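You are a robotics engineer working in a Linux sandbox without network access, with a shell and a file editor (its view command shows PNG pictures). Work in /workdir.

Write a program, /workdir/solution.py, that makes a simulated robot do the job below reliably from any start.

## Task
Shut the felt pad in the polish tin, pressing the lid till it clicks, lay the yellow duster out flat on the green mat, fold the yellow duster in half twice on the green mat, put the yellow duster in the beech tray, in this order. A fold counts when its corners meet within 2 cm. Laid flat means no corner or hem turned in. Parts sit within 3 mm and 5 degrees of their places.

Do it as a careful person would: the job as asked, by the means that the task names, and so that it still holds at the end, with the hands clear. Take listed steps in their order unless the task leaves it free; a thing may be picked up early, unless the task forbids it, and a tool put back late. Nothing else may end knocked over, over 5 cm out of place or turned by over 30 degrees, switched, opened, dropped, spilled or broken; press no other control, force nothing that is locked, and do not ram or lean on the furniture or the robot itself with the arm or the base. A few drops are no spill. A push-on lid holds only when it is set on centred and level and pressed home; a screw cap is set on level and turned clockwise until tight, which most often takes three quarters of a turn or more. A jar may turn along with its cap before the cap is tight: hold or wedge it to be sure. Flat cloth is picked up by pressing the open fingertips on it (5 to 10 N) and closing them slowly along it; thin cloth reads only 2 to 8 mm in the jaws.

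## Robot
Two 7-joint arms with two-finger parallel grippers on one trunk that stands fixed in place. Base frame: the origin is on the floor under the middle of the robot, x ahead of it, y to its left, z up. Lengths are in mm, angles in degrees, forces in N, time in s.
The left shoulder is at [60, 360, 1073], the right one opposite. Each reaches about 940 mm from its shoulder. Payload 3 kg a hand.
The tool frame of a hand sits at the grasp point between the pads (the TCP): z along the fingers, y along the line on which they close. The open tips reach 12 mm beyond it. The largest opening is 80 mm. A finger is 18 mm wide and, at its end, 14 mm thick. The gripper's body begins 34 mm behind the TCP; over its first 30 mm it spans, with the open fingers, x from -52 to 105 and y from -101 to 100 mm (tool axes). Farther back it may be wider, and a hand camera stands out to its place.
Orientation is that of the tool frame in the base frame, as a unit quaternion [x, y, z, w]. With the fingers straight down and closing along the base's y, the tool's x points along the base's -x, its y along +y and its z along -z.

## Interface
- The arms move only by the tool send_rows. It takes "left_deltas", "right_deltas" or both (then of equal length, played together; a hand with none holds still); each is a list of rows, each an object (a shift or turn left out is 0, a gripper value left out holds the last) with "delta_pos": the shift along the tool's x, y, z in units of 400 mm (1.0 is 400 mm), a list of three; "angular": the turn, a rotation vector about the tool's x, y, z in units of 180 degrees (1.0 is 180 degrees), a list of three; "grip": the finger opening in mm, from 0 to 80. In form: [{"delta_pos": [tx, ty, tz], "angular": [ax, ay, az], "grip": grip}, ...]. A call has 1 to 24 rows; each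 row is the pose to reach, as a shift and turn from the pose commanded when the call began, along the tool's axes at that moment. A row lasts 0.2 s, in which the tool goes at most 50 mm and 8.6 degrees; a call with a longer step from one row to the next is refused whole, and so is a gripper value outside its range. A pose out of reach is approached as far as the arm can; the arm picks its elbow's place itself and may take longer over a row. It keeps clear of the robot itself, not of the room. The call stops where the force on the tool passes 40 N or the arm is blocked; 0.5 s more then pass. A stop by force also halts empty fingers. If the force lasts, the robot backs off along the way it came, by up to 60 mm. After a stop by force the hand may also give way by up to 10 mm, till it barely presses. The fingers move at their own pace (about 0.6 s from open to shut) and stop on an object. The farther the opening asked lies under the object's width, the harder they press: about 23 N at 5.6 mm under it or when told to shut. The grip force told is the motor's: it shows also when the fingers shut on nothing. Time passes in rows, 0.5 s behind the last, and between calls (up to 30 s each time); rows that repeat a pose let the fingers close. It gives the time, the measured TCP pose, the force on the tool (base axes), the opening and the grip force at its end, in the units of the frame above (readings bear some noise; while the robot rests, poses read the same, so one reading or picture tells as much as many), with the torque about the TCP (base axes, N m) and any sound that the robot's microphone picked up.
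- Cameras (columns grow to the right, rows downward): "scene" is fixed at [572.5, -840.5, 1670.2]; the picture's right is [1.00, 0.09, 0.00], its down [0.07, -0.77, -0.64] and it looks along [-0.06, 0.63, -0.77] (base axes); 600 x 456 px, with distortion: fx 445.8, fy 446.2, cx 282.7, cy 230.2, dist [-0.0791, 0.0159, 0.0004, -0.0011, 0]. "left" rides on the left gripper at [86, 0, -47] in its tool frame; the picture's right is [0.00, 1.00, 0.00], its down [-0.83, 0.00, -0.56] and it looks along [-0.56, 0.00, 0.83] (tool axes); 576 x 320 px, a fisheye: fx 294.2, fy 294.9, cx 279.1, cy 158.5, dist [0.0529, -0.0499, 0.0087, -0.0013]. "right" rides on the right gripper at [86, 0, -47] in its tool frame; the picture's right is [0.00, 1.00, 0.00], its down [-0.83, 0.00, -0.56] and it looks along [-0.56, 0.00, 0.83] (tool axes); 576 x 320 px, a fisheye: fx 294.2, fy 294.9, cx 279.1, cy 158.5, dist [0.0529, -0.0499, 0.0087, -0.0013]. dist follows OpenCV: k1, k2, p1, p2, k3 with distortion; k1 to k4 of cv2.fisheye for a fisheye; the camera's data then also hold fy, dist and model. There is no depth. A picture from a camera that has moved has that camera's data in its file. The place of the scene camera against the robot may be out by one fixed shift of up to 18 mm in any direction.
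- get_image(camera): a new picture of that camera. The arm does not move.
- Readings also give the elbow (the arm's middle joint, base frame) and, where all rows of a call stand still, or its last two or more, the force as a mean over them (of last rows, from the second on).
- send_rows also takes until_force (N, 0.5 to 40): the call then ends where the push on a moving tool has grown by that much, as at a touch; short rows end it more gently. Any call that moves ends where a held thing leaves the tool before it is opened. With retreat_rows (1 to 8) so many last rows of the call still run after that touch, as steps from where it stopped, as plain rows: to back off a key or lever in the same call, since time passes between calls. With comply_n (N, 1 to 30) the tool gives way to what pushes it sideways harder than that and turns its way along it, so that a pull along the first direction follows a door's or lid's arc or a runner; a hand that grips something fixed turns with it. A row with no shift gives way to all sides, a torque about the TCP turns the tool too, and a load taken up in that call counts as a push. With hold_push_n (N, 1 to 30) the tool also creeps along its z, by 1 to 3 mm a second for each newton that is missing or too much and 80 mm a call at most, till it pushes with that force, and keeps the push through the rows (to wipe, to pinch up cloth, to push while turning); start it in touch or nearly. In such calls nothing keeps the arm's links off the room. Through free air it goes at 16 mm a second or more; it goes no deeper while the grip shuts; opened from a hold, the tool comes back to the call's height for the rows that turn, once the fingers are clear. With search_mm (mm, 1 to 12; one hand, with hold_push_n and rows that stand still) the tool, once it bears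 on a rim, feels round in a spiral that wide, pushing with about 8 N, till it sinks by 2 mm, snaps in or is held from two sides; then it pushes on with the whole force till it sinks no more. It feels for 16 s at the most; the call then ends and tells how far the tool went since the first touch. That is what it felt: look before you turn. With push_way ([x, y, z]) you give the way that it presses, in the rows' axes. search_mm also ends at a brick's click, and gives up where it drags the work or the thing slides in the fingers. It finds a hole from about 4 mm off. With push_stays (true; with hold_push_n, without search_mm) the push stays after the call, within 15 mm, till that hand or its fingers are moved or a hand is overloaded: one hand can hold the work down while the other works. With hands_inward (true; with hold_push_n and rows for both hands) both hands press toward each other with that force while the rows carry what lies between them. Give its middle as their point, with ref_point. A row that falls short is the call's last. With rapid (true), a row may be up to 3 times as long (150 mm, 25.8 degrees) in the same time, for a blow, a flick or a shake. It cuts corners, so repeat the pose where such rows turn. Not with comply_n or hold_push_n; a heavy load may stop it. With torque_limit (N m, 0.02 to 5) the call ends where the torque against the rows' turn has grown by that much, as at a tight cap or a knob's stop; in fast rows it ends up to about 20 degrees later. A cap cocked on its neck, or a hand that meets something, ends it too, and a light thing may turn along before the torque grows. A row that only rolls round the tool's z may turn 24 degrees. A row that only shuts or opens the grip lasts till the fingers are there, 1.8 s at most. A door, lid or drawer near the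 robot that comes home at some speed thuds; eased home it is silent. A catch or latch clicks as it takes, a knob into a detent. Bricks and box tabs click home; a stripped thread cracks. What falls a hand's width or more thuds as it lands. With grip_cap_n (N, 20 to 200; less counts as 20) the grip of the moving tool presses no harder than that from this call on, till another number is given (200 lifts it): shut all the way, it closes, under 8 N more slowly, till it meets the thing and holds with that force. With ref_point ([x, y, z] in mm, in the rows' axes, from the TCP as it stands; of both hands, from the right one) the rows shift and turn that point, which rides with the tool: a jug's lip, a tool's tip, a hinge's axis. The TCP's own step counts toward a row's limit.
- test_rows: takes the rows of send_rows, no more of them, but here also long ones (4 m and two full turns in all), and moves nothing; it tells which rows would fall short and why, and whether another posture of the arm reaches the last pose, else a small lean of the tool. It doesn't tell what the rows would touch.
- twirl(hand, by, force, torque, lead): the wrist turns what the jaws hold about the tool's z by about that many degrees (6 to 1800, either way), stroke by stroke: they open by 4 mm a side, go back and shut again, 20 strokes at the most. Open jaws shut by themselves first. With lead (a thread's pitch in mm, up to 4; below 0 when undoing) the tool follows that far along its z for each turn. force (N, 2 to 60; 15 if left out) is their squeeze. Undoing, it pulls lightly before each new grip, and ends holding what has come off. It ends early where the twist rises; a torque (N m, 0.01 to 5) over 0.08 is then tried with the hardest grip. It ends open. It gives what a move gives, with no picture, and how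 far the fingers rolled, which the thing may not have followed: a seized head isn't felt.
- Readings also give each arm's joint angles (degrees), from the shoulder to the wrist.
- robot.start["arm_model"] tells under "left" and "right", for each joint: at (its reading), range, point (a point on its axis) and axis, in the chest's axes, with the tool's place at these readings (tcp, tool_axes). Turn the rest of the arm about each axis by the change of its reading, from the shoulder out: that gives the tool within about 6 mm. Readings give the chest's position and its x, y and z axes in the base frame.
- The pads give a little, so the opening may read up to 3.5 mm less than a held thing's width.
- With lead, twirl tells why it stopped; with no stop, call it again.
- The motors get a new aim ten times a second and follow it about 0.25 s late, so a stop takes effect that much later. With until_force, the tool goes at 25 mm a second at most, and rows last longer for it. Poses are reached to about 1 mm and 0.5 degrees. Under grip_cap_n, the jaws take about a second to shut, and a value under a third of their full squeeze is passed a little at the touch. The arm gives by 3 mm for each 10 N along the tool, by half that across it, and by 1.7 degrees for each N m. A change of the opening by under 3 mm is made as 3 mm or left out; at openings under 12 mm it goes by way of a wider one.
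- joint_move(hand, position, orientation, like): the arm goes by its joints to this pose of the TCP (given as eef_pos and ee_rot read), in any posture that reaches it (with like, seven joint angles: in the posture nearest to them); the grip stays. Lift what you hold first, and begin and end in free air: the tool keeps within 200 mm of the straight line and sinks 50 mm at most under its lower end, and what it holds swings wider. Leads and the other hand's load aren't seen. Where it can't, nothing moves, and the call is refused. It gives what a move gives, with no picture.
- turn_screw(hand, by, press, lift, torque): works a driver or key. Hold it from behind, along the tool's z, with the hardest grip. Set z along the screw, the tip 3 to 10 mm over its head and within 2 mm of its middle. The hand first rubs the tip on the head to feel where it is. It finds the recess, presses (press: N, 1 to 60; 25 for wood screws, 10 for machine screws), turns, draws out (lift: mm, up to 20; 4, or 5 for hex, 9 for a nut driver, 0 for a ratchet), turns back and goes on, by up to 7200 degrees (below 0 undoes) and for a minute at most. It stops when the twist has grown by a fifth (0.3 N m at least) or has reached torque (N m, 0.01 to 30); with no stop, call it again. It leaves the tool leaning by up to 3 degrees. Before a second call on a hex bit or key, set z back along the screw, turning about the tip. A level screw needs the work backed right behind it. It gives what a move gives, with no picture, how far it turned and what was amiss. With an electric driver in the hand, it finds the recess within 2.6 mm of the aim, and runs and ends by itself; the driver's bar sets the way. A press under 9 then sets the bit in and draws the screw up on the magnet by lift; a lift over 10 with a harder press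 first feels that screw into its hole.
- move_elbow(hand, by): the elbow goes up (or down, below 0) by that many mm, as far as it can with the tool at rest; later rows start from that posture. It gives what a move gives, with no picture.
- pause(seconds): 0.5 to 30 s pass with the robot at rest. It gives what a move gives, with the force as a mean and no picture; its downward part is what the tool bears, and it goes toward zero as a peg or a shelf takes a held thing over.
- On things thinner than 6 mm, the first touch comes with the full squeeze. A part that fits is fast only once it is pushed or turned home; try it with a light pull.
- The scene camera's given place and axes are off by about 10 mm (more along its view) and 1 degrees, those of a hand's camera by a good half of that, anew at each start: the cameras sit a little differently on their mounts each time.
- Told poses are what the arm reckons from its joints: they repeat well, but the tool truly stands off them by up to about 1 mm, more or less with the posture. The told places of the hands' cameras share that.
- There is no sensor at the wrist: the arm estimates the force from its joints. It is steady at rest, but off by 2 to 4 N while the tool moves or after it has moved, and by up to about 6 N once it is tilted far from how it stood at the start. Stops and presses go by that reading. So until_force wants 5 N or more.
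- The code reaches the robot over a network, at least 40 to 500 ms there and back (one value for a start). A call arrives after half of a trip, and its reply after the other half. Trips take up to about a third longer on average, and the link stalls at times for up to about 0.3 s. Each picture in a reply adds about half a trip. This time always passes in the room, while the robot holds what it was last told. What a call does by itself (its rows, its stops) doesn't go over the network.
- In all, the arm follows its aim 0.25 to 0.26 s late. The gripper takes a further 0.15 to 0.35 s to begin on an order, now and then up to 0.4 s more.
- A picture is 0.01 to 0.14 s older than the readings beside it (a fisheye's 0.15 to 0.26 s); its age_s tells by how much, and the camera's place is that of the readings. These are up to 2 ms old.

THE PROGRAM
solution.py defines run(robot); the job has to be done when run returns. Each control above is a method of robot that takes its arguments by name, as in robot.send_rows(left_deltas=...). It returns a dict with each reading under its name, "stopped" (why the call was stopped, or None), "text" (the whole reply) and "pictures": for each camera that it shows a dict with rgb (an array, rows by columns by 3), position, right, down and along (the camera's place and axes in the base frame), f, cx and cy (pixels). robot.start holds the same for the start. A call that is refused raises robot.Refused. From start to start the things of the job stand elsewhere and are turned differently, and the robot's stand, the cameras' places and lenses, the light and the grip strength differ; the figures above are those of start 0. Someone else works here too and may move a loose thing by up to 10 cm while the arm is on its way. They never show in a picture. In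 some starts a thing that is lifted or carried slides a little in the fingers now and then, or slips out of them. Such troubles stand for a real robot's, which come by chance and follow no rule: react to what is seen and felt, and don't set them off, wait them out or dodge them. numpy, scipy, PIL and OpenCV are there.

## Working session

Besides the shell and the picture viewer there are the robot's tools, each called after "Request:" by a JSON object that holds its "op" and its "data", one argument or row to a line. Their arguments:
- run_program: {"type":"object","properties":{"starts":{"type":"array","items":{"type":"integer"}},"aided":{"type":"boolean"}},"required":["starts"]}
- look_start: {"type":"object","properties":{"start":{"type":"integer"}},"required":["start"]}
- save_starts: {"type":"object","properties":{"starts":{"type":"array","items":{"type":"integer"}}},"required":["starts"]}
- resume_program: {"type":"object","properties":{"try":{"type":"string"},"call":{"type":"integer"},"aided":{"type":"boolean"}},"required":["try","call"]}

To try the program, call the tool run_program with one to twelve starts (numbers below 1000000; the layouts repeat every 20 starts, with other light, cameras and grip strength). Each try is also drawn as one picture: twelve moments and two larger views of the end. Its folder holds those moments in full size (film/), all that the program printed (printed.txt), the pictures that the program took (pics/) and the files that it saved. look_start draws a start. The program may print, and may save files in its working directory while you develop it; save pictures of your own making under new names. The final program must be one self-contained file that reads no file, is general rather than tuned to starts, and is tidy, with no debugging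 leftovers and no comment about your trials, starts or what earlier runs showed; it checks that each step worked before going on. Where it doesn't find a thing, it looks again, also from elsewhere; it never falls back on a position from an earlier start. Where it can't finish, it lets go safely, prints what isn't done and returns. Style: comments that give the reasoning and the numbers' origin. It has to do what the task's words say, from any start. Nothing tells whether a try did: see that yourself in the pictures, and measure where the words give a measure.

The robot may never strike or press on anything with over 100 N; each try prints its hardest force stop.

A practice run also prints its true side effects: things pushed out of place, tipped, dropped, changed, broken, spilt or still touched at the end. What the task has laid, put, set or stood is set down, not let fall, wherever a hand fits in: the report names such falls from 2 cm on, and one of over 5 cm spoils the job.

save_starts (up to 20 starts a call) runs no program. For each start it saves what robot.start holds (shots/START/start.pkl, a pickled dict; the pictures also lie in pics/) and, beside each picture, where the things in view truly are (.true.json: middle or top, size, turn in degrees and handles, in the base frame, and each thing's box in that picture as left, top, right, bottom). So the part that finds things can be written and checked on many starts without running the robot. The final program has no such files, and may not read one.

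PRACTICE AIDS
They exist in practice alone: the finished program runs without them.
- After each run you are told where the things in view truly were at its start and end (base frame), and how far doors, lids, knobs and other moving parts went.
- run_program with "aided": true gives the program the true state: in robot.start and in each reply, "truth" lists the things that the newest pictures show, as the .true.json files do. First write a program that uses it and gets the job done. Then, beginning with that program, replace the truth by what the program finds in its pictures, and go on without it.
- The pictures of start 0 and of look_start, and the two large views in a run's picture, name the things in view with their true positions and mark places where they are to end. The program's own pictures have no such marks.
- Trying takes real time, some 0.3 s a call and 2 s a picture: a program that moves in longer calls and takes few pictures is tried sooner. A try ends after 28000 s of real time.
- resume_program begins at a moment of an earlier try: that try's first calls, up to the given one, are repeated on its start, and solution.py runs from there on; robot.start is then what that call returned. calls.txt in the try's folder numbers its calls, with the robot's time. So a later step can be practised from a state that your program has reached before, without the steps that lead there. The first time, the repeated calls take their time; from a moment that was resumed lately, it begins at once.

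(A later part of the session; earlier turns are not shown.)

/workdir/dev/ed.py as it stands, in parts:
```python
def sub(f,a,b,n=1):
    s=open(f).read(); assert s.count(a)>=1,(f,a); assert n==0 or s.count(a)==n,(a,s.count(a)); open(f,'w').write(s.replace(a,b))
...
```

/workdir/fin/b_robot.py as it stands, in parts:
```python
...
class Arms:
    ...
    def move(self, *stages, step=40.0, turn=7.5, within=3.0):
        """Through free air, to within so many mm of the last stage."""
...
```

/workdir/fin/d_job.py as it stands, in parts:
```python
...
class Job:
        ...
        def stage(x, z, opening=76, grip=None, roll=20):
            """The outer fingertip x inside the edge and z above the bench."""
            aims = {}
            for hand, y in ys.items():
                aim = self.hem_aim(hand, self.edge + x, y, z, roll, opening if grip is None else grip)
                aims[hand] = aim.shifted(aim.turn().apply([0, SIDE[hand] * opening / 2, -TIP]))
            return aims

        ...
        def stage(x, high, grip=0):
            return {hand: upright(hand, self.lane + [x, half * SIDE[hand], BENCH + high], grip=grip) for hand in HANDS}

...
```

Request:
{"op": "run_program", "data": {
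  "starts": [600,601,602,603,605,609,610,612,613,615,618,619]
}}

```text
start 600: the program ran to its end; ended at 576 s after 323 calls; force stops 0; side effects: none; picture: runs/147_start600/film.png
truly, at the start (base frame, mm): polish tin middle [829.0, -362.0, 760.0], turned -110.0 degrees; felt pad middle [712.0, -320.0, 749.0], turned -162.0 degrees; red tin lid middle [707.0, -505.0, 748.0], turned 169.0 degrees; yellow duster middle [519.0, 265.0, 761.0], its own corners [[399.0, 204.0, 761.0], [348.0, 266.0, 761.0], [642.0, 328.0, 749.0], [691.0, 262.0, 761.0]], 37% lying open; green mat top [538.0, -50.0, 740.0], turned -90.0 degrees; beech tray top [441.0, -396.0, 746.0], turned -89.0 degrees; polished walnut board middle [527.0, 191.0, 750.0], turned -87.0 degrees
truly, at the end (base frame, mm): polish tin middle [831.0, -362.0, 760.0], turned -110.0 degrees; red tin lid middle [831.0, -362.0, 778.0], turned 172.0 degrees; yellow duster middle [433.0, -398.0, 751.0], its own corners [[359.0, -471.0, 752.0], [356.0, -469.0, 750.0], [359.0, -470.0, 748.0], [361.0, -465.0, 747.0]], 27% lying open; green mat top [538.0, -50.0, 740.0], turned -90.0 degrees; beech tray top [440.0, -397.0, 746.0], turned -89.0 degrees; polished walnut board middle [528.0, 193.0, 750.0], turned -87.0 degrees; raised ash panel middle [563.0, 435.0, 808.0], turned -90.0 degrees; oak end rail middle [418.0, 410.0, 750.0], turned -91.0 degrees; raised ash panel middle [633.0, 435.0, 808.0], turned -90.0 degrees; beech tray middle [440.0, -397.0, 753.0], turned -89.0 degrees; oak double grooved rail middle [418.0, 480.0, 750.0], turned -88.0 degrees
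Done.

start 601: the program ran to its end; ended at 555 s after 321 calls; force stops 0; side effects: none; picture: runs/147_start601/film.png
truly, at the start (base frame, mm): polish tin middle [684.0, -244.0, 760.0], turned 18.0 degrees; felt pad middle [670.0, -432.0, 749.0], turned -178.0 degrees; red tin lid middle [686.0, -353.0, 748.0], turned 117.0 degrees; yellow duster middle [523.0, 222.0, 765.0], its own corners [[390.0, 195.0, 761.0], [358.0, 270.0, 761.0], [658.0, 253.0, 774.0], [687.0, 171.0, 761.0]], 37% lying open; green mat top [488.0, 0.0, 740.0], turned -90.0 degrees; beech tray top [422.0, -323.0, 746.0], turned -76.0 degrees; beech tray middle [422.0, -323.0, 753.0], turned -76.0 degrees; polished walnut board middle [523.0, 223.0, 750.0], turned -103.0 degrees; raised ash panel middle [583.0, 485.0, 808.0], turned -90.0 degrees; raised ash panel middle [513.0, 485.0, 808.0], turned -90.0 degrees
truly, at the end (base frame, mm): polish tin middle [686.0, -245.0, 760.0], turned 18.0 degrees; red tin lid middle [686.0, -245.0, 778.0], turned 115.0 degrees; yellow duster middle [417.0, -323.0, 751.0], its own corners [[362.0, -410.0, 753.0], [359.0, -413.0, 750.0], [363.0, -414.0, 748.0], [367.0, -404.0, 747.0]], 27% lying open; green mat top [488.0, 0.0, 740.0], turned -90.0 degrees; beech tray top [423.0, -325.0, 746.0], turned -76.0 degrees; polished walnut board middle [522.0, 248.0, 750.0], turned -97.0 degrees; raised ash panel middle [513.0, 485.0, 808.0], turned -90.0 degrees; beech tray middle [423.0, -325.0, 753.0], turned -76.0 degrees; raised ash panel middle [583.0, 485.0, 808.0], turned -90.0 degrees; oak end rail middle [368.0, 460.0, 750.0], turned -91.0 degrees; oak double grooved rail middle [368.0, 530.0, 750.0], turned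 -88.0 degrees
Done.

start 602: the program ran to its end; ended at 564 s after 335 calls; force stops 0; side effects: none; picture: runs/147_start602/film.png
truly, at the start (base frame, mm): polish tin middle [648.0, -237.0, 760.0], turned -177.0 degrees; felt pad middle [789.0, -361.0, 749.0], turned 129.0 degrees; red tin lid middle [789.0, -214.0, 748.0], turned 75.0 degrees; yellow duster middle [517.0, 312.0, 758.0], its own corners [[400.0, 253.0, 743.0], [348.0, 319.0, 741.0], [640.0, 371.0, 746.0], [684.0, 299.0, 744.0]], 36% lying open; green mat top [538.0, 0.0, 740.0], turned -90.0 degrees; beech tray top [462.0, -288.0, 746.0], turned -80.0 degrees; polished walnut board middle [607.0, 222.0, 750.0], turned -108.0 degrees; beech tray middle [462.0, -288.0, 753.0], turned -80.0 degrees; raised ash panel middle [563.0, 485.0, 808.0], turned -90.0 degrees; raised ash panel middle [633.0, 485.0, 808.0], turned -90.0 degrees; oak end rail middle [418.0, 460.0, 750.0], turned -91.0 degrees; oak double grooved rail middle [418.0, 530.0, 750.0], turned -88.0 degrees
truly, at the end (base frame, mm): polish tin middle [649.0, -237.0, 760.0], turned -177.0 degrees; red tin lid middle [649.0, -237.0, 778.0], turned 76.0 degrees; yellow duster middle [457.0, -289.0, 751.0], its own corners [[394.0, -370.0, 752.0], [388.0, -369.0, 749.0], [393.0, -371.0, 748.0], [396.0, -367.0, 747.0]], 27% lying open; green mat top [538.0, 0.0, 740.0], turned -90.0 degrees; beech tray top [462.0, -288.0, 746.0], turned -80.0 degrees; polished walnut board middle [609.0, 255.0, 750.0], turned -100.0 degrees; raised ash panel middle [563.0, 485.0, 808.0], turned -90.0 degrees; oak end rail middle [418.0, 460.0, 750.0], turned -91.0 degrees; raised ash panel middle [633.0, 485.0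, 808.0], turned -90.0 degrees; beech tray middle [462.0, -288.0, 753.0], turned -80.0 degrees; oak double grooved rail middle [418.0, 530.0, 750.0], turned -88.0 degrees
Done.

start 603: the program ran to its end; ended at 547 s after 351 calls; force stops 0; side effects: none; picture: runs/147_start603/film.png
truly, at the start (base frame, mm): polish tin middle [797.0, -227.0, 760.0], turned -96.0 degrees; felt pad middle [684.0, -434.0, 749.0], turned 109.0 degrees; red tin lid middle [732.0, -544.0, 748.0], turned -136.0 degrees; yellow duster middle [570.0, 139.0, 765.0], its own corners [[476.0, 42.0, 761.0], [407.0, 86.0, 761.0], [665.0, 239.0, 774.0], [735.0, 188.0, 761.0]], 38% lying open; green mat top [538.0, -100.0, 740.0], turned -90.0 degrees; beech tray top [509.0, -421.0, 746.0], turned -93.0 degrees; beech tray middle [509.0, -421.0, 753.0], turned -93.0 degrees; polished walnut board middle [570.0, 139.0, 750.0], turned -69.0 degrees; raised ash panel middle [633.0, 385.0, 808.0], turned -90.0 degrees; raised ash panel middle [563.0, 385.0, 808.0], turned -90.0 degrees; oak end rail middle [418.0, 360.0, 750.0], turned -91.0 degrees
truly, at the end (base frame, mm): polish tin middle [799.0, -227.0, 760.0], turned -96.0 degrees; red tin lid middle [799.0, -227.0, 778.0], turned -141.0 degrees; yellow duster middle [494.0, -422.0, 753.0], its own corners [[426.0, -494.0, 752.0], [419.0, -492.0, 750.0], [419.0, -494.0, 748.0], [421.0, -487.0, 747.0]], 27% lying open; green mat top [538.0, -100.0, 740.0], turned -90.0 degrees; beech tray top [509.0, -423.0, 746.0], turned -93.0 degrees; polished walnut board middle [569.0, 165.0, 750.0], turned -76.0 degrees; raised ash panel middle [563.0, 385.0, 808.0], turned -90.0 degrees; oak end rail middle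 [418.0, 360.0, 750.0], turned -91.0 degrees; raised ash panel middle [633.0, 385.0, 808.0], turned -90.0 degrees; beech tray middle [509.0, -423.0, 753.0], turned -93.0 degrees; oak double grooved rail middle [418.0, 430.0, 750.0], turned -88.0 degrees
Trying again: a move was stopped (stopped in row 3 (right hand): the held thing left the tool; the commanded pose is now the measured one).
Done.

start 605: the program ran to its end; ended at 542 s after 349 calls; force stops 0; side effects: none; picture: runs/147_start605/film.png
truly, at the start (base frame, mm): polish tin middle [670.0, -219.0, 760.0], turned 33.0 degrees; felt pad middle [609.0, -334.0, 749.0], turned -135.0 degrees; red tin lid middle [762.0, -253.0, 748.0], turned 176.0 degrees; yellow duster middle [522.0, 335.0, 763.0], its own corners [[396.0, 284.0, 761.0], [358.0, 348.0, 741.0], [648.0, 390.0, 774.0], [693.0, 316.0, 761.0]], 37% lying open; green mat top [538.0, 50.0, 740.0], turned -90.0 degrees; beech tray top [443.0, -268.0, 746.0], turned -88.0 degrees; polished walnut board middle [587.0, 302.0, 750.0], turned -75.0 degrees; raised ash panel middle [563.0, 535.0, 808.0], turned -90.0 degrees; beech tray middle [443.0, -268.0, 753.0], turned -88.0 degrees; raised ash panel middle [633.0, 535.0, 808.0], turned -90.0 degrees; oak end rail middle [418.0, 510.0, 750.0], turned -91.0 degrees; oak double grooved rail middle [418.0, 580.0, 750.0], turned -88.0 degrees
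truly, at the end (base frame, mm): polish tin middle [671.0, -218.0, 760.0], turned 33.0 degrees; red tin lid middle [671.0, -218.0, 778.0], turned 180.0 degrees; yellow duster middle [434.0, -266.0, 751.0], its own corners [[365.0, -343.0, 751.0], [361.0, -343.0, 749.0], [364.0, -344.0, 748.0], [367.0, -336.0, 747.0]], 26% lying open; green mat top [538.0, 50.0, 740.0], turned -90.0 degrees; beech tray top [443.0, -268.0, 746.0], turned -88.0 degrees; polished walnut board middle [587.0, 313.0, 750.0], turned -78.0 degrees; raised ash panel middle [563.0, 535.0, 808.0], turned -90.0 degrees; beech tray middle [443.0, -268.0, 753.0], turned -88.0 degrees; oak end rail middle [418.0, 510.0, 750.0], turned -91.0 degrees; raised ash panel middle [633.0, 535.0, 808.0], turned -90.0 degrees; oak double grooved rail middle [418.0, 580.0, 750.0], turned -88.0 degrees
Trying again: a move was stopped (stopped in row 4 (right hand): the held thing left the tool; the commanded pose is now the measured one).
Done.

start 609: the program ran to its end; ended at 580 s after 348 calls; force stops 0; side effects: none; picture: runs/147_start609/film.png
truly, at the start (base frame, mm): polish tin middle [825.0, -203.0, 760.0], turned 124.0 degrees; felt pad middle [878.0, -327.0, 749.0], turned 42.0 degrees; red tin lid middle [808.0, -504.0, 748.0], turned -78.0 degrees; yellow duster middle [567.0, 180.0, 759.0], its own corners [[451.0, 122.0, 741.0], [397.0, 184.0, 741.0], [690.0, 242.0, 772.0], [739.0, 171.0, 761.0]], 37% lying open; green mat top [588.0, -100.0, 740.0], turned -90.0 degrees; beech tray top [521.0, -360.0, 746.0], turned -72.0 degrees; beech tray middle [521.0, -360.0, 753.0], turned -72.0 degrees; polished walnut board middle [701.0, 149.0, 750.0], turned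 -95.0 degrees; oak end rail middle [468.0, 360.0, 750.0], turned -91.0 degrees; raised ash panel middle [613.0, 385.0, 808.0], turned -90.0 degrees; raised ash panel middle [683.0, 385.0, 808.0], turned -90.0 degrees
truly, at the end (base frame, mm): polish tin middle [826.0, -203.0, 760.0], turned 124.0 degrees; red tin lid middle [826.0, -203.0, 778.0], turned -75.0 degrees; yellow duster middle [517.0, -359.0, 751.0], its own corners [[474.0, -453.0, 752.0], [470.0, -454.0, 750.0], [475.0, -455.0, 748.0], [475.0, -449.0, 747.0]], 27% lying open; green mat top [588.0, -100.0, 740.0], turned -90.0 degrees; beech tray top [522.0, -357.0, 746.0], turned -72.0 degrees; polished walnut board middle [701.0, 149.0, 750.0], turned -95.0 degrees; oak end rail middle [468.0, 360.0, 750.0], turned -91.0 degrees; raised ash panel middle [613.0, 385.0, 808.0], turned -90.0 degrees; beech tray middle [522.0, -357.0, 753.0], turned -72.0 degrees; raised ash panel middle [683.0, 385.0, 808.0], turned -90.0 degrees; oak double grooved rail middle [468.0, 430.0, 750.0], turned -88.0 degrees
Done.

start 610: the program ran to its end; ended at 531 s after 326 calls; force stops 0; side effects: none; picture: runs/147_start610/film.png
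truly, at the start (base frame, mm): polish tin middle [582.0, -373.0, 760.0], turned -51.0 degrees; felt pad middle [704.0, -296.0, 749.0], turned -123.0 degrees; red tin lid middle [755.0, -384.0, 748.0], turned 90.0 degrees; yellow duster middle [467.0, 292.0, 764.0], its own corners [[344.0, 233.0, 761.0], [297.0, 298.0, 759.0], [591.0, 354.0, 770.0], [639.0, 281.0, 761.0]], 37% lying open; green mat top [488.0, 0.0, 740.0], turned -90.0 degrees; beech tray top [407.0, -306.0, 746.0], turned -89.0 degrees; beech tray middle [407.0, -306.0, 753.0], turned -89.0 degrees; polished walnut board middle [490.0, 244.0, 750.0], turned -93.0 degrees; raised ash panel middle [583.0, 485.0, 808.0], turned -90.0 degrees
truly, at the end (base frame, mm): polish tin middle [582.0, -373.0, 760.0], turned -51.0 degrees; red tin lid middle [582.0, -373.0, 778.0], turned 91.0 degrees; yellow duster middle [406.0, -306.0, 751.0], its own corners [[334.0, -381.0, 752.0], [330.0, -381.0, 750.0], [335.0, -382.0, 748.0], [337.0, -374.0, 747.0]], 26% lying open; green mat top [488.0, 0.0, 740.0], turned -90.0 degrees; beech tray top [408.0, -307.0, 746.0], turned -89.0 degrees; polished walnut board middle [490.0, 244.0, 750.0], turned -93.0 degrees; raised ash panel middle [513.0, 485.0, 808.0], turned -90.0 degrees; beech tray middle [408.0, -307.0, 753.0], turned -89.0 degrees; raised ash panel middle [583.0, 485.0, 808.0], turned -90.0 degrees; oak end rail middle [368.0, 460.0, 750.0], turned -91.0 degrees; oak double grooved rail middle [368.0, 530.0, 750.0], turned -88.0 degrees
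Done.

start 612: the program ran to its end; ended at 517 s after 345 calls; force stops 0; side effects: none; picture: runs/147_start612/film.png
truly, at the start (base frame, mm): polish tin middle [669.0, -341.0, 760.0], turned -66.0 degrees; felt pad middle [711.0, -245.0, 749.0], turned 4.0 degrees; red tin lid middle [873.0, -263.0, 748.0], turned 30.0 degrees; yellow duster middle [575.0, 294.0, 764.0], its own corners [[454.0, 234.0, 761.0], [405.0, 297.0, 760.0], [698.0, 359.0, 764.0], [747.0, 288.0, 761.0]], 38% lying open; green mat top [588.0, 0.0, 740.0], turned -90.0 degrees; beech tray top [491.0, -263.0, 746.0], turned -92.0 degrees; polished walnut board middle [594.0, 247.0, 750.0], turned -95.0 degrees; raised ash panel middle [613.0, 485.0, 808.0], turned -90.0 degrees; beech tray middle [491.0, -263.0, 753.0], turned -92.0 degrees; raised ash panel middle [683.0, 485.0, 808.0], turned -90.0 degrees; oak end rail middle [468.0, 460.0, 750.0], turned -91.0 degrees; oak double grooved rail middle [468.0, 530.0, 750.0], turned -88.0 degrees
truly, at the end (base frame, mm): polish tin middle [671.0, -340.0, 760.0], turned -66.0 degrees; red tin lid middle [671.0, -340.0, 778.0], turned 15.0 degrees; yellow duster middle [489.0, -262.0, 751.0], its own corners [[412.0, -329.0, 752.0], [407.0, -327.0, 750.0], [409.0, -332.0, 748.0], [413.0, -326.0, 747.0]], 27% lying open; green mat top [588.0, 0.0, 740.0], turned -90.0 degrees; beech tray top [492.0, -263.0, 746.0], turned -92.0 degrees; polished walnut board middle [594.0, 247.0, 750.0], turned -95.0 degrees; oak end rail middle [468.0, 460.0, 750.0], turned -91.0 degrees; raised ash panel middle [613.0, 485.0, 808.0], turned -90.0 degrees; beech tray middle [492.0, -263.0, 753.0], turned -92.0 degrees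; raised ash panel middle [683.0, 485.0, 808.0], turned -90.0 degrees; oak double grooved rail middle [468.0, 530.0, 750.0], turned -88.0 degrees; oak end rail middle [468.0, 600.0, 750.0], turned -85.0 degrees
Done.

start 613: the program ran to its end; ended at 530 s after 334 calls; force stops 0; side effects: none; picture: runs/147_start613/film.png
truly, at the start (base frame, mm): polish tin middle [580.0, -451.0, 760.0], turned 165.0 degrees; felt pad middle [788.0, -269.0, 749.0], turned -94.0 degrees; red tin lid middle [877.0, -367.0, 748.0], turned -45.0 degrees; yellow duster middle [579.0, 232.0, 765.0], its own corners [[457.0, 172.0, 761.0], [407.0, 235.0, 761.0], [701.0, 296.0, 774.0], [750.0, 225.0, 758.0]], 37% lying open; green mat top [588.0, -50.0, 740.0], turned -90.0 degrees; beech tray top [590.0, -268.0, 746.0], turned -90.0 degrees; beech tray middle [590.0, -268.0, 753.0], turned -90.0 degrees; polished walnut board middle [553.0, 268.0, 750.0], turned -90.0 degrees
truly, at the end (base frame, mm): polish tin middle [580.0, -452.0, 760.0], turned 165.0 degrees; red tin lid middle [580.0, -452.0, 778.0], turned -44.0 degrees; yellow duster middle [582.0, -271.0, 751.0], its own corners [[512.0, -343.0, 754.0], [504.0, -341.0, 751.0], [506.0, -342.0, 748.0], [506.0, -336.0, 747.0]], 27% lying open; green mat top [588.0, -50.0, 740.0], turned -90.0 degrees; beech tray top [589.0, -268.0, 746.0], turned -90.0 degrees; polished walnut board middle [553.0, 268.0, 750.0], turned -90.0 degrees; raised ash panel middle [613.0, 435.0, 808.0], turned -90.0 degrees; oak end rail middle [468.0, 410.0, 750.0], turned -91.0 degrees; raised ash panel middle [683.0, 435.0, 808.0], turned -90.0 degrees; oak double grooved rail middle [468.0, 480.0, 750.0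], turned -88.0 degrees; beech tray middle [589.0, -268.0, 753.0], turned -90.0 degrees; oak end rail middle [468.0, 550.0, 750.0], turned -85.0 degrees
Done.

start 615: the program ran to its end; ended at 549 s after 333 calls; force stops 0; side effects: none; picture: runs/147_start615/film.png
truly, at the start (base frame, mm): polish tin middle [742.0, -420.0, 760.0], turned 54.0 degrees; felt pad middle [679.0, -532.0, 749.0], turned -67.0 degrees; red tin lid middle [745.0, -297.0, 748.0], turned -9.0 degrees; yellow duster middle [474.0, 195.0, 761.0], its own corners [[357.0, 127.0, 761.0], [303.0, 185.0, 761.0], [591.0, 265.0, 748.0], [645.0, 203.0, 760.0]], 37% lying open; green mat top [488.0, -100.0, 740.0], turned -90.0 degrees; beech tray top [456.0, -313.0, 746.0], turned -101.0 degrees; polished walnut board middle [459.0, 125.0, 750.0], turned -84.0 degrees; raised ash panel middle [513.0, 385.0, 808.0], turned -90.0 degrees; raised ash panel middle [583.0, 385.0, 808.0], turned -90.0 degrees; oak end rail middle [368.0, 360.0, 750.0], turned -91.0 degrees; oak double grooved rail middle [368.0, 430.0, 750.0], turned -88.0 degrees
truly, at the end (base frame, mm): polish tin middle [745.0, -421.0, 760.0], turned 56.0 degrees; red tin lid middle [745.0, -421.0, 778.0], turned -8.0 degrees; yellow duster middle [446.0, -312.0, 753.0], its own corners [[363.0, -366.0, 751.0], [360.0, -366.0, 749.0], [375.0, -376.0, 748.0], [381.0, -367.0, 747.0]], 25% lying open; green mat top [488.0, -100.0, 740.0], turned -90.0 degrees; beech tray top [457.0, -314.0, 746.0], turned -101.0 degrees; polished walnut board middle [462.0, 139.0, 750.0], turned -87.0 degrees; raised ash panel middle [513.0, 385.0, 808.0], turned -90.0 degrees; raised ash panel middle [583.0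, 385.0, 808.0], turned -90.0 degrees; oak end rail middle [368.0, 360.0, 750.0], turned -91.0 degrees; beech tray middle [457.0, -314.0, 753.0], turned -101.0 degrees; oak double grooved rail middle [368.0, 430.0, 750.0], turned -88.0 degrees; oak end rail middle [368.0, 500.0, 750.0], turned -85.0 degrees
Done.

start 618: the program ran to its end; ended at 534 s after 326 calls; force stops 0; side effects: none; picture: runs/147_start618/film.png
truly, at the start (base frame, mm): polish tin middle [766.0, -279.0, 760.0], turned -110.0 degrees; felt pad middle [866.0, -290.0, 749.0], turned 103.0 degrees; red tin lid middle [770.0, -467.0, 748.0], turned -6.0 degrees; yellow duster middle [572.0, 242.0, 764.0], its own corners [[452.0, 181.0, 761.0], [408.0, 244.0, 743.0], [694.0, 308.0, 773.0], [744.0, 237.0, 761.0]], 37% lying open; green mat top [588.0, -50.0, 740.0], turned -90.0 degrees; beech tray top [537.0, -312.0, 746.0], turned -89.0 degrees; beech tray middle [537.0, -312.0, 753.0], turned -89.0 degrees; polished walnut board middle [618.0, 251.0, 750.0], turned -80.0 degrees; raised ash panel middle [613.0, 435.0, 808.0], turned -90.0 degrees; raised ash panel middle [683.0, 435.0, 808.0], turned -90.0 degrees; oak end rail middle [468.0, 410.0, 750.0], turned -91.0 degrees; oak double grooved rail middle [468.0, 480.0, 750.0], turned -88.0 degrees
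truly, at the end (base frame, mm): polish tin middle [767.0, -278.0, 760.0], turned -110.0 degrees; red tin lid middle [767.0, -278.0, 778.0], turned -10.0 degrees; yellow duster middle [522.0, -314.0, 755.0], its own corners [[458.0, -388.0, 763.0], [451.0, -385.0, 760.0], [464.0, -390.0, 755.0], [464.0, -379.0, 754.0]], 24% lying open; green mat top [588.0, -50.0, 740.0], turned -90.0 degrees; beech tray top [537.0, -314.0, 746.0], turned -88.0 degrees; polished walnut board middle [618.0, 251.0, 750.0], turned -80.0 degrees; oak end rail middle [468.0, 410.0, 750.0], turned -91.0 degrees; raised ash panel middle [613.0, 435.0, 808.0], turned -90.0 degrees; beech tray middle [537.0, -314.0, 753.0], turned -88.0 degrees; raised ash panel middle [683.0, 435.0, 808.0], turned -90.0 degrees; oak double grooved rail middle [468.0, 480.0, 750.0], turned -88.0 degrees; oak end rail middle [468.0, 550.0, 750.0], turned -85.0 degrees
Done.

start 619: the program ran to its end; ended at 504 s after 328 calls; force stops 0; side effects: none; picture: runs/147_start619/film.png
truly, at the start (base frame, mm): polish tin middle [762.0, -146.0, 760.0], turned -77.0 degrees; felt pad middle [617.0, -244.0, 749.0], turned 105.0 degrees; red tin lid middle [609.0, -365.0, 748.0], turned -1.0 degrees; yellow duster middle [522.0, 332.0, 764.0], its own corners [[398.0, 279.0, 761.0], [357.0, 342.0, 741.0], [648.0, 390.0, 773.0], [694.0, 317.0, 761.0]], 36% lying open; green mat top [538.0, 50.0, 740.0], turned -90.0 degrees; beech tray top [443.0, -187.0, 746.0], turned -94.0 degrees; polished walnut board middle [586.0, 320.0, 750.0], turned -105.0 degrees; beech tray middle [443.0, -187.0, 753.0], turned -94.0 degrees; raised ash panel middle [563.0, 535.0, 808.0], turned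 -90.0 degrees; raised ash panel middle [633.0, 535.0, 808.0], turned -90.0 degrees; oak end rail middle [418.0, 510.0, 750.0], turned -91.0 degrees
truly, at the end (base frame, mm): polish tin middle [765.0, -147.0, 760.0], turned -77.0 degrees; red tin lid middle [765.0, -147.0, 778.0], turned -4.0 degrees; yellow duster middle [438.0, -190.0, 751.0], its own corners [[360.0, -262.0, 751.0], [356.0, -261.0, 750.0], [360.0, -255.0, 749.0], [363.0, -250.0, 747.0]], 26% lying open; green mat top [538.0, 50.0, 740.0], turned -90.0 degrees; beech tray top [444.0, -187.0, 746.0], turned -94.0 degrees; polished walnut board middle [586.0, 320.0, 750.0], turned -105.0 degrees; raised ash panel middle [563.0, 535.0, 808.0], turned -90.0 degrees; oak end rail middle [418.0, 510.0, 750.0], turned -91.0 degrees; raised ash panel middle [633.0, 535.0, 808.0], turned -90.0 degrees; beech tray middle [444.0, -187.0, 753.0], turned -94.0 degrees; oak double grooved rail middle [418.0, 580.0, 750.0], turned -88.0 degrees; oak end rail middle [418.0, 650.0, 750.0], turned -85.0 degrees
Done.
```

```bash
cd /workdir; ls; grep -n "def put_in_tray" -A75 fin/d_job.py
```

```text
__pycache__
dev
fin
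fin_v042
fin_v051
fin_v070
fin_v075
final_v076.py
final_v092.py
final_v093.py
final_v100.py
final_v119.py
final_v127.py
final_v143.py
final_v147.py
pics
runs
shots
solution.py
start0
viz
782:    def put_in_tray(self):
783-        """Hook the packet by both ends of its four hems, so that no corner can droop, and lay it into the tray in a drag."""
784-        self.turn_duster('right', 180, self.edge + 130, 6)
785-        over, self.tray_way_home = self.tray_moves
786-        self.slide_tray(over)
787-        ys, _ = self.take_hems('right', 6)
788-        tray, middle = self.tray, Box.around(self.outline).centre[1]
789-
790-        def stage(x, y, high, roll=0, grip=0):
791-            """The middle of the hems at x and y, and so high above the bench."""
792-            return {hand: self.hem_aim(hand, x, y + ys[hand] - middle + 1.5 * SIDE[hand], high, roll, grip) for hand in HANDS}
793-
794-        x, y, _ = tray.centre
795-        self.arms.move(stage(self.edge + 100, middle, 160), stage(self.edge + 130, middle, 210), stage(x + 98, y, 210), step=20, within=10)
796-        if min(map(self.arms.opening, HANDS)) < 1:
797-            raise Unfinished('the duster slipped from a hand')
798-        # The fold touches down just inside the far wall. The hands go back farther than they sink, which keeps the layers taut.
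799-        self.arms.move(stage(x + 98, y, 165), stage(x + 58, y, 142), stage(x + 9, y, 97, 10),
800-                       stage(x - 31, y, 52, 20), stage(x - 52, y, 30, 20), step=12, within=10)
801-        self.arms.move(stage(x - 57, y, 34, 20, 24), stage(x - 67, y, 50, 20, 34), stage(x - 60, y, 80, 10, 34), step=10, within=10)
802-        self.arms.move(stage(x + 40, y + 40, 160, 0, 34), step=20, within=20)
803-        packet = Box.around(self.see_duster(tray.centre, TRAY_FLOOR + 6))
804-        if max(abs(packet.long - CLOTH / 2), abs(packet.wide - CLOTH / 2)) > 28 or max(map(tray.gap, packet.corners())) > 0:
805-            raise Unfinished('the duster does not lie folded within the tray')
806-
807-    # ------------------------------------------------------------ ending
808-
809-    def let_go(self):
810-        """Set down what is held, cloth included, and clear the hands."""
811-        if self.held:
812-            self.free_right_hand()
813-        holding = [hand for hand in HANDS if 0.8 < self.arms.opening(hand) < 10]
814-        if holding:
815-            self.arms.move({hand: self.arms.pose(hand).shifted(-max(0, self.arms.pose(hand).at[2] - BENCH - 45) * Z)
816-                            for hand in holding}, step=15, within=20)
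817-        self.arms.grip(HANDS, 40)
818-        for hand in HANDS:
819-            self.arms.rise(hand, BENCH + 140)
820-
821-
822-def run(robot):
823-    job = Job(robot)
824-    steps = [('find the mat', job.survey), ('put the pad in the tin', job.put_pad_in_tin), ('shut the tin', job.shut_tin),
825-             ('clear the mat', job.make_room), ('lay the duster flat', job.lay_flat), ('fold it once', job.fold_once),
826-             ('fold it again', job.fold_twice), ('put it in the tray', job.put_in_tray),
827-             ('put back what was moved aside', job.put_back)]
828-    for index, (_, step) in enumerate(steps):
829-        try:
830-            step()
831-        except (Unfinished, robot.Refused) as trouble:
832-            print(f'Stopped: {trouble}. Not done: ' + ', '.join(name for name, _ in steps[index:]) + '.')
833-            try:
834-                job.let_go()
835-                job.put_back()
836-            except (Unfinished, robot.Refused) as trouble:
837-                print(f'Could not tidy up: {trouble}.')
838-            return
839-    print('Done.')
```

```bash
cd /workdir; diff final_v127.py final_v147.py
```

```text
781,782c781,787
<     def approach(self, name, grasp, target=None):
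<         """The aim at a round thing, once a close look finds it where it was last seen. It may get moved meanwhile.
---
>     def aim_at(self, key, grasp, target=None):
>         """Far things need the hand to lean outward, and what is taken with a lean is level only at that lean."""
>         for lean in [self.held.pitch] if self.held else (0, 10, 20, 30):
>             aim = self.grasp_at(key, self.places[key], grasp, lean)
>             if aim and (target is None or self.grasp_at(key, target, grasp, lean)):
>                 return aim
>         raise Unfinished(f'the {key} is out of reach')
784c789,790
<         Far things need the hand to lean outward, and what is taken with a lean is level only at that lean."""
---
>     def approach(self, name, grasp, target=None):
>         """The aim at a round thing, once a close look finds it where it was last seen. It may get moved meanwhile."""
787,792c793
<             leans = [self.held.pitch] if self.held else (0, 10, 20, 30)
<             plans = (self.grasp_at(key, self.places[key], grasp, lean) for lean in leans
<                      if target is None or self.grasp_at(key, target, grasp, lean))
<             aim = next(filter(None, plans), None)
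<             if aim is None:
<                 raise Unfinished(f'the {name} is out of reach')
---
>             aim = self.aim_at(key, grasp, target)
806c807,809
<         aim = self.approach(name, grasp, target)
---
>         self.seize(name, self.approach(name, grasp, target), grasp)
> 
>     def seize(self, name, aim, grasp):
864,865c867,868
<     def persist(self, step, tidy, tries=4):
<         """Try a step again after what went wrong has been tidied up."""
---
>     def persist(self, step, tidy, tries=5):
>         """Try a step again after what went wrong has been tidied up, unless the tidying finds the step done."""
868c871,873
<                 return step()
---
>                 if not (attempt and tidy()):
>                     step()
>                 return
873d877
<                 tidy()
879c883
<         self.persist(self.try_pad, self.start_over)
---
>         self.persist(self.try_pad, self.recover_pad)
881a886,890
>     def recover_pad(self):
>         """Returns whether the pad lies in the tin, as it may when it slipped out right above it."""
>         self.start_over()
>         return find_round(self.close_look(self.aim_at('tin', GRASPS['tin'])), 'filled tin', self.places['tin'], 40) is not None
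> 
898c907
<         self.persist(self.try_lid, self.start_over)
---
>         self.persist(self.try_lid, self.recover_lid)
900a910,919
>     def recover_lid(self):
>         """A lid that slipped out above the tin may lie loose on it. It goes back to the bench, to be taken level again."""
>         self.start_over()
>         grasp = Grasp(TIN_HIGH + TIP + 3, 80, 40)      # the tips stay above the rim, so as not to take the tin too
>         aim = self.aim_at('tin', grasp, self.places['lid'])
>         if self.close_look(aim).shows('red', plane(aim.at, 12, aim.at[2], 2.0)).mean() > 0.7:
>             self.arms.grip(['right'], grasp.opening)
>             self.seize('lid', aim, grasp)
>             self.set_down(self.grasp_at('lid', self.places['lid'], GRASPS['lid'], aim.pitch))
> 
1329c1348,1349
<         skew = far_open[1] - 10 - ys['left']           # the loose corners stand 10 mm out from the left hand's line
---
>         skew = far_open[1] - 11 - ys['left']           # the loose corners stand 11 mm out from the left hand's line
>         lead = {'left': 0, 'right': 9}                 # the first fold leaves its crease about that far forward of the open side
1332c1352
<             return {hand: self.hem_aim(hand, x, y + 2.5 * SIDE[hand] + skew, high, roll, grip) for hand, y in ys.items()}
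---
>             return {hand: self.hem_aim(hand, x + lead[hand], y + 2.5 * SIDE[hand] + skew, high, roll, grip) for hand, y in ys.items()}
1357c1377
<         self.arms.move(stage(self.edge + 100, middle, 160), stage(self.edge + 130, middle, 210), stage(x + 95, y, 210), step=20, within=10)
---
>         self.arms.move(stage(self.edge + 100, middle, 160), stage(self.edge + 130, middle, 210), stage(x + 98, y, 210), step=20, within=10)
1360,1363c1380,1383
<         # The fold touches down just inside the far wall. The slope is gentle enough to keep the layers taut.
<         self.arms.move(stage(x + 95, y, 162), stage(x + 62, y, 140), stage(x + 16, y, 95, 10),
<                        stage(x - 25, y, 50, 20), stage(x - 47, y, 30, 20), step=12, within=10)
<         self.arms.move(stage(x - 52, y, 34, 20, 24), stage(x - 62, y, 50, 20, 34), stage(x - 55, y, 80, 10, 34), step=10, within=10)
---
>         # The fold touches down just inside the far wall. The hands go back farther than they sink, which keeps the layers taut.
>         self.arms.move(stage(x + 98, y, 165), stage(x + 58, y, 142), stage(x + 9, y, 97, 10),
>                        stage(x - 31, y, 52, 20), stage(x - 52, y, 30, 20), step=12, within=10)
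>         self.arms.move(stage(x - 57, y, 34, 20, 24), stage(x - 67, y, 50, 20, 34), stage(x - 60, y, 80, 10, 34), step=10, within=10)
```

```bash
cd /workdir; cat > /tmp/e148.py <<'EOF'
exec(open('/workdir/dev/ed.py').read())
sub(J, "stage(x + 98, y, 210), step=20", "stage(x + 95, y, 210), step=20")
sub(J, """        # The fold touches down just inside the far wall. The hands go back farther than they sink, which keeps the layers taut.
        self.arms.move(stage(x + 98, y, 165), stage(x + 58, y, 142), stage(x + 9, y, 97, 10),
                       stage(x - 31, y, 52, 20), stage(x - 52, y, 30, 20), step=12, within=10)
        self.arms.move(stage(x - 57, y, 34, 20, 24), stage(x - 67, y, 50, 20, 34), stage(x - 60, y, 80, 10, 34), step=10, within=10)
""", """        # The fold touches down just inside the far wall. The slope is gentle enough to keep the layers taut.
        self.arms.move(stage(x + 95, y, 162), stage(x + 62, y, 140), stage(x + 16, y, 95, 10),
                       stage(x - 25, y, 50, 20), stage(x - 47, y, 30, 20), step=12, within=10)
        self.arms.move(stage(x - 52, y, 34, 20, 24), stage(x - 62, y, 50, 20, 34), stage(x - 55, y, 80, 10, 34), step=10, within=10)
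""")
EOF
python /tmp/e148.py && sh dev/mk.sh fin/a_head.py fin/b_robot.py fin/c_vision.py fin/d_job.py && cp solution.py final_v148.py && python -m py_compile solution.py && diff final_v147.py solution.py
```

```text
1377c1377
<         self.arms.move(stage(self.edge + 100, middle, 160), stage(self.edge + 130, middle, 210), stage(x + 98, y, 210), step=20, within=10)
---
>         self.arms.move(stage(self.edge + 100, middle, 160), stage(self.edge + 130, middle, 210), stage(x + 95, y, 210), step=20, within=10)
1380,1383c1380,1383
<         # The fold touches down just inside the far wall. The hands go back farther than they sink, which keeps the layers taut.
<         self.arms.move(stage(x + 98, y, 165), stage(x + 58, y, 142), stage(x + 9, y, 97, 10),
<                        stage(x - 31, y, 52, 20), stage(x - 52, y, 30, 20), step=12, within=10)
<         self.arms.move(stage(x - 57, y, 34, 20, 24), stage(x - 67, y, 50, 20, 34), stage(x - 60, y, 80, 10, 34), step=10, within=10)
---
>         # The fold touches down just inside the far wall. The slope is gentle enough to keep the layers taut.
>         self.arms.move(stage(x + 95, y, 162), stage(x + 62, y, 140), stage(x + 16, y, 95, 10),
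>                        stage(x - 25, y, 50, 20), stage(x - 47, y, 30, 20), step=12, within=10)
>         self.arms.move(stage(x - 52, y, 34, 20, 24), stage(x - 62, y, 50, 20, 34), stage(x - 55, y, 80, 10, 34), step=10, within=10)
```

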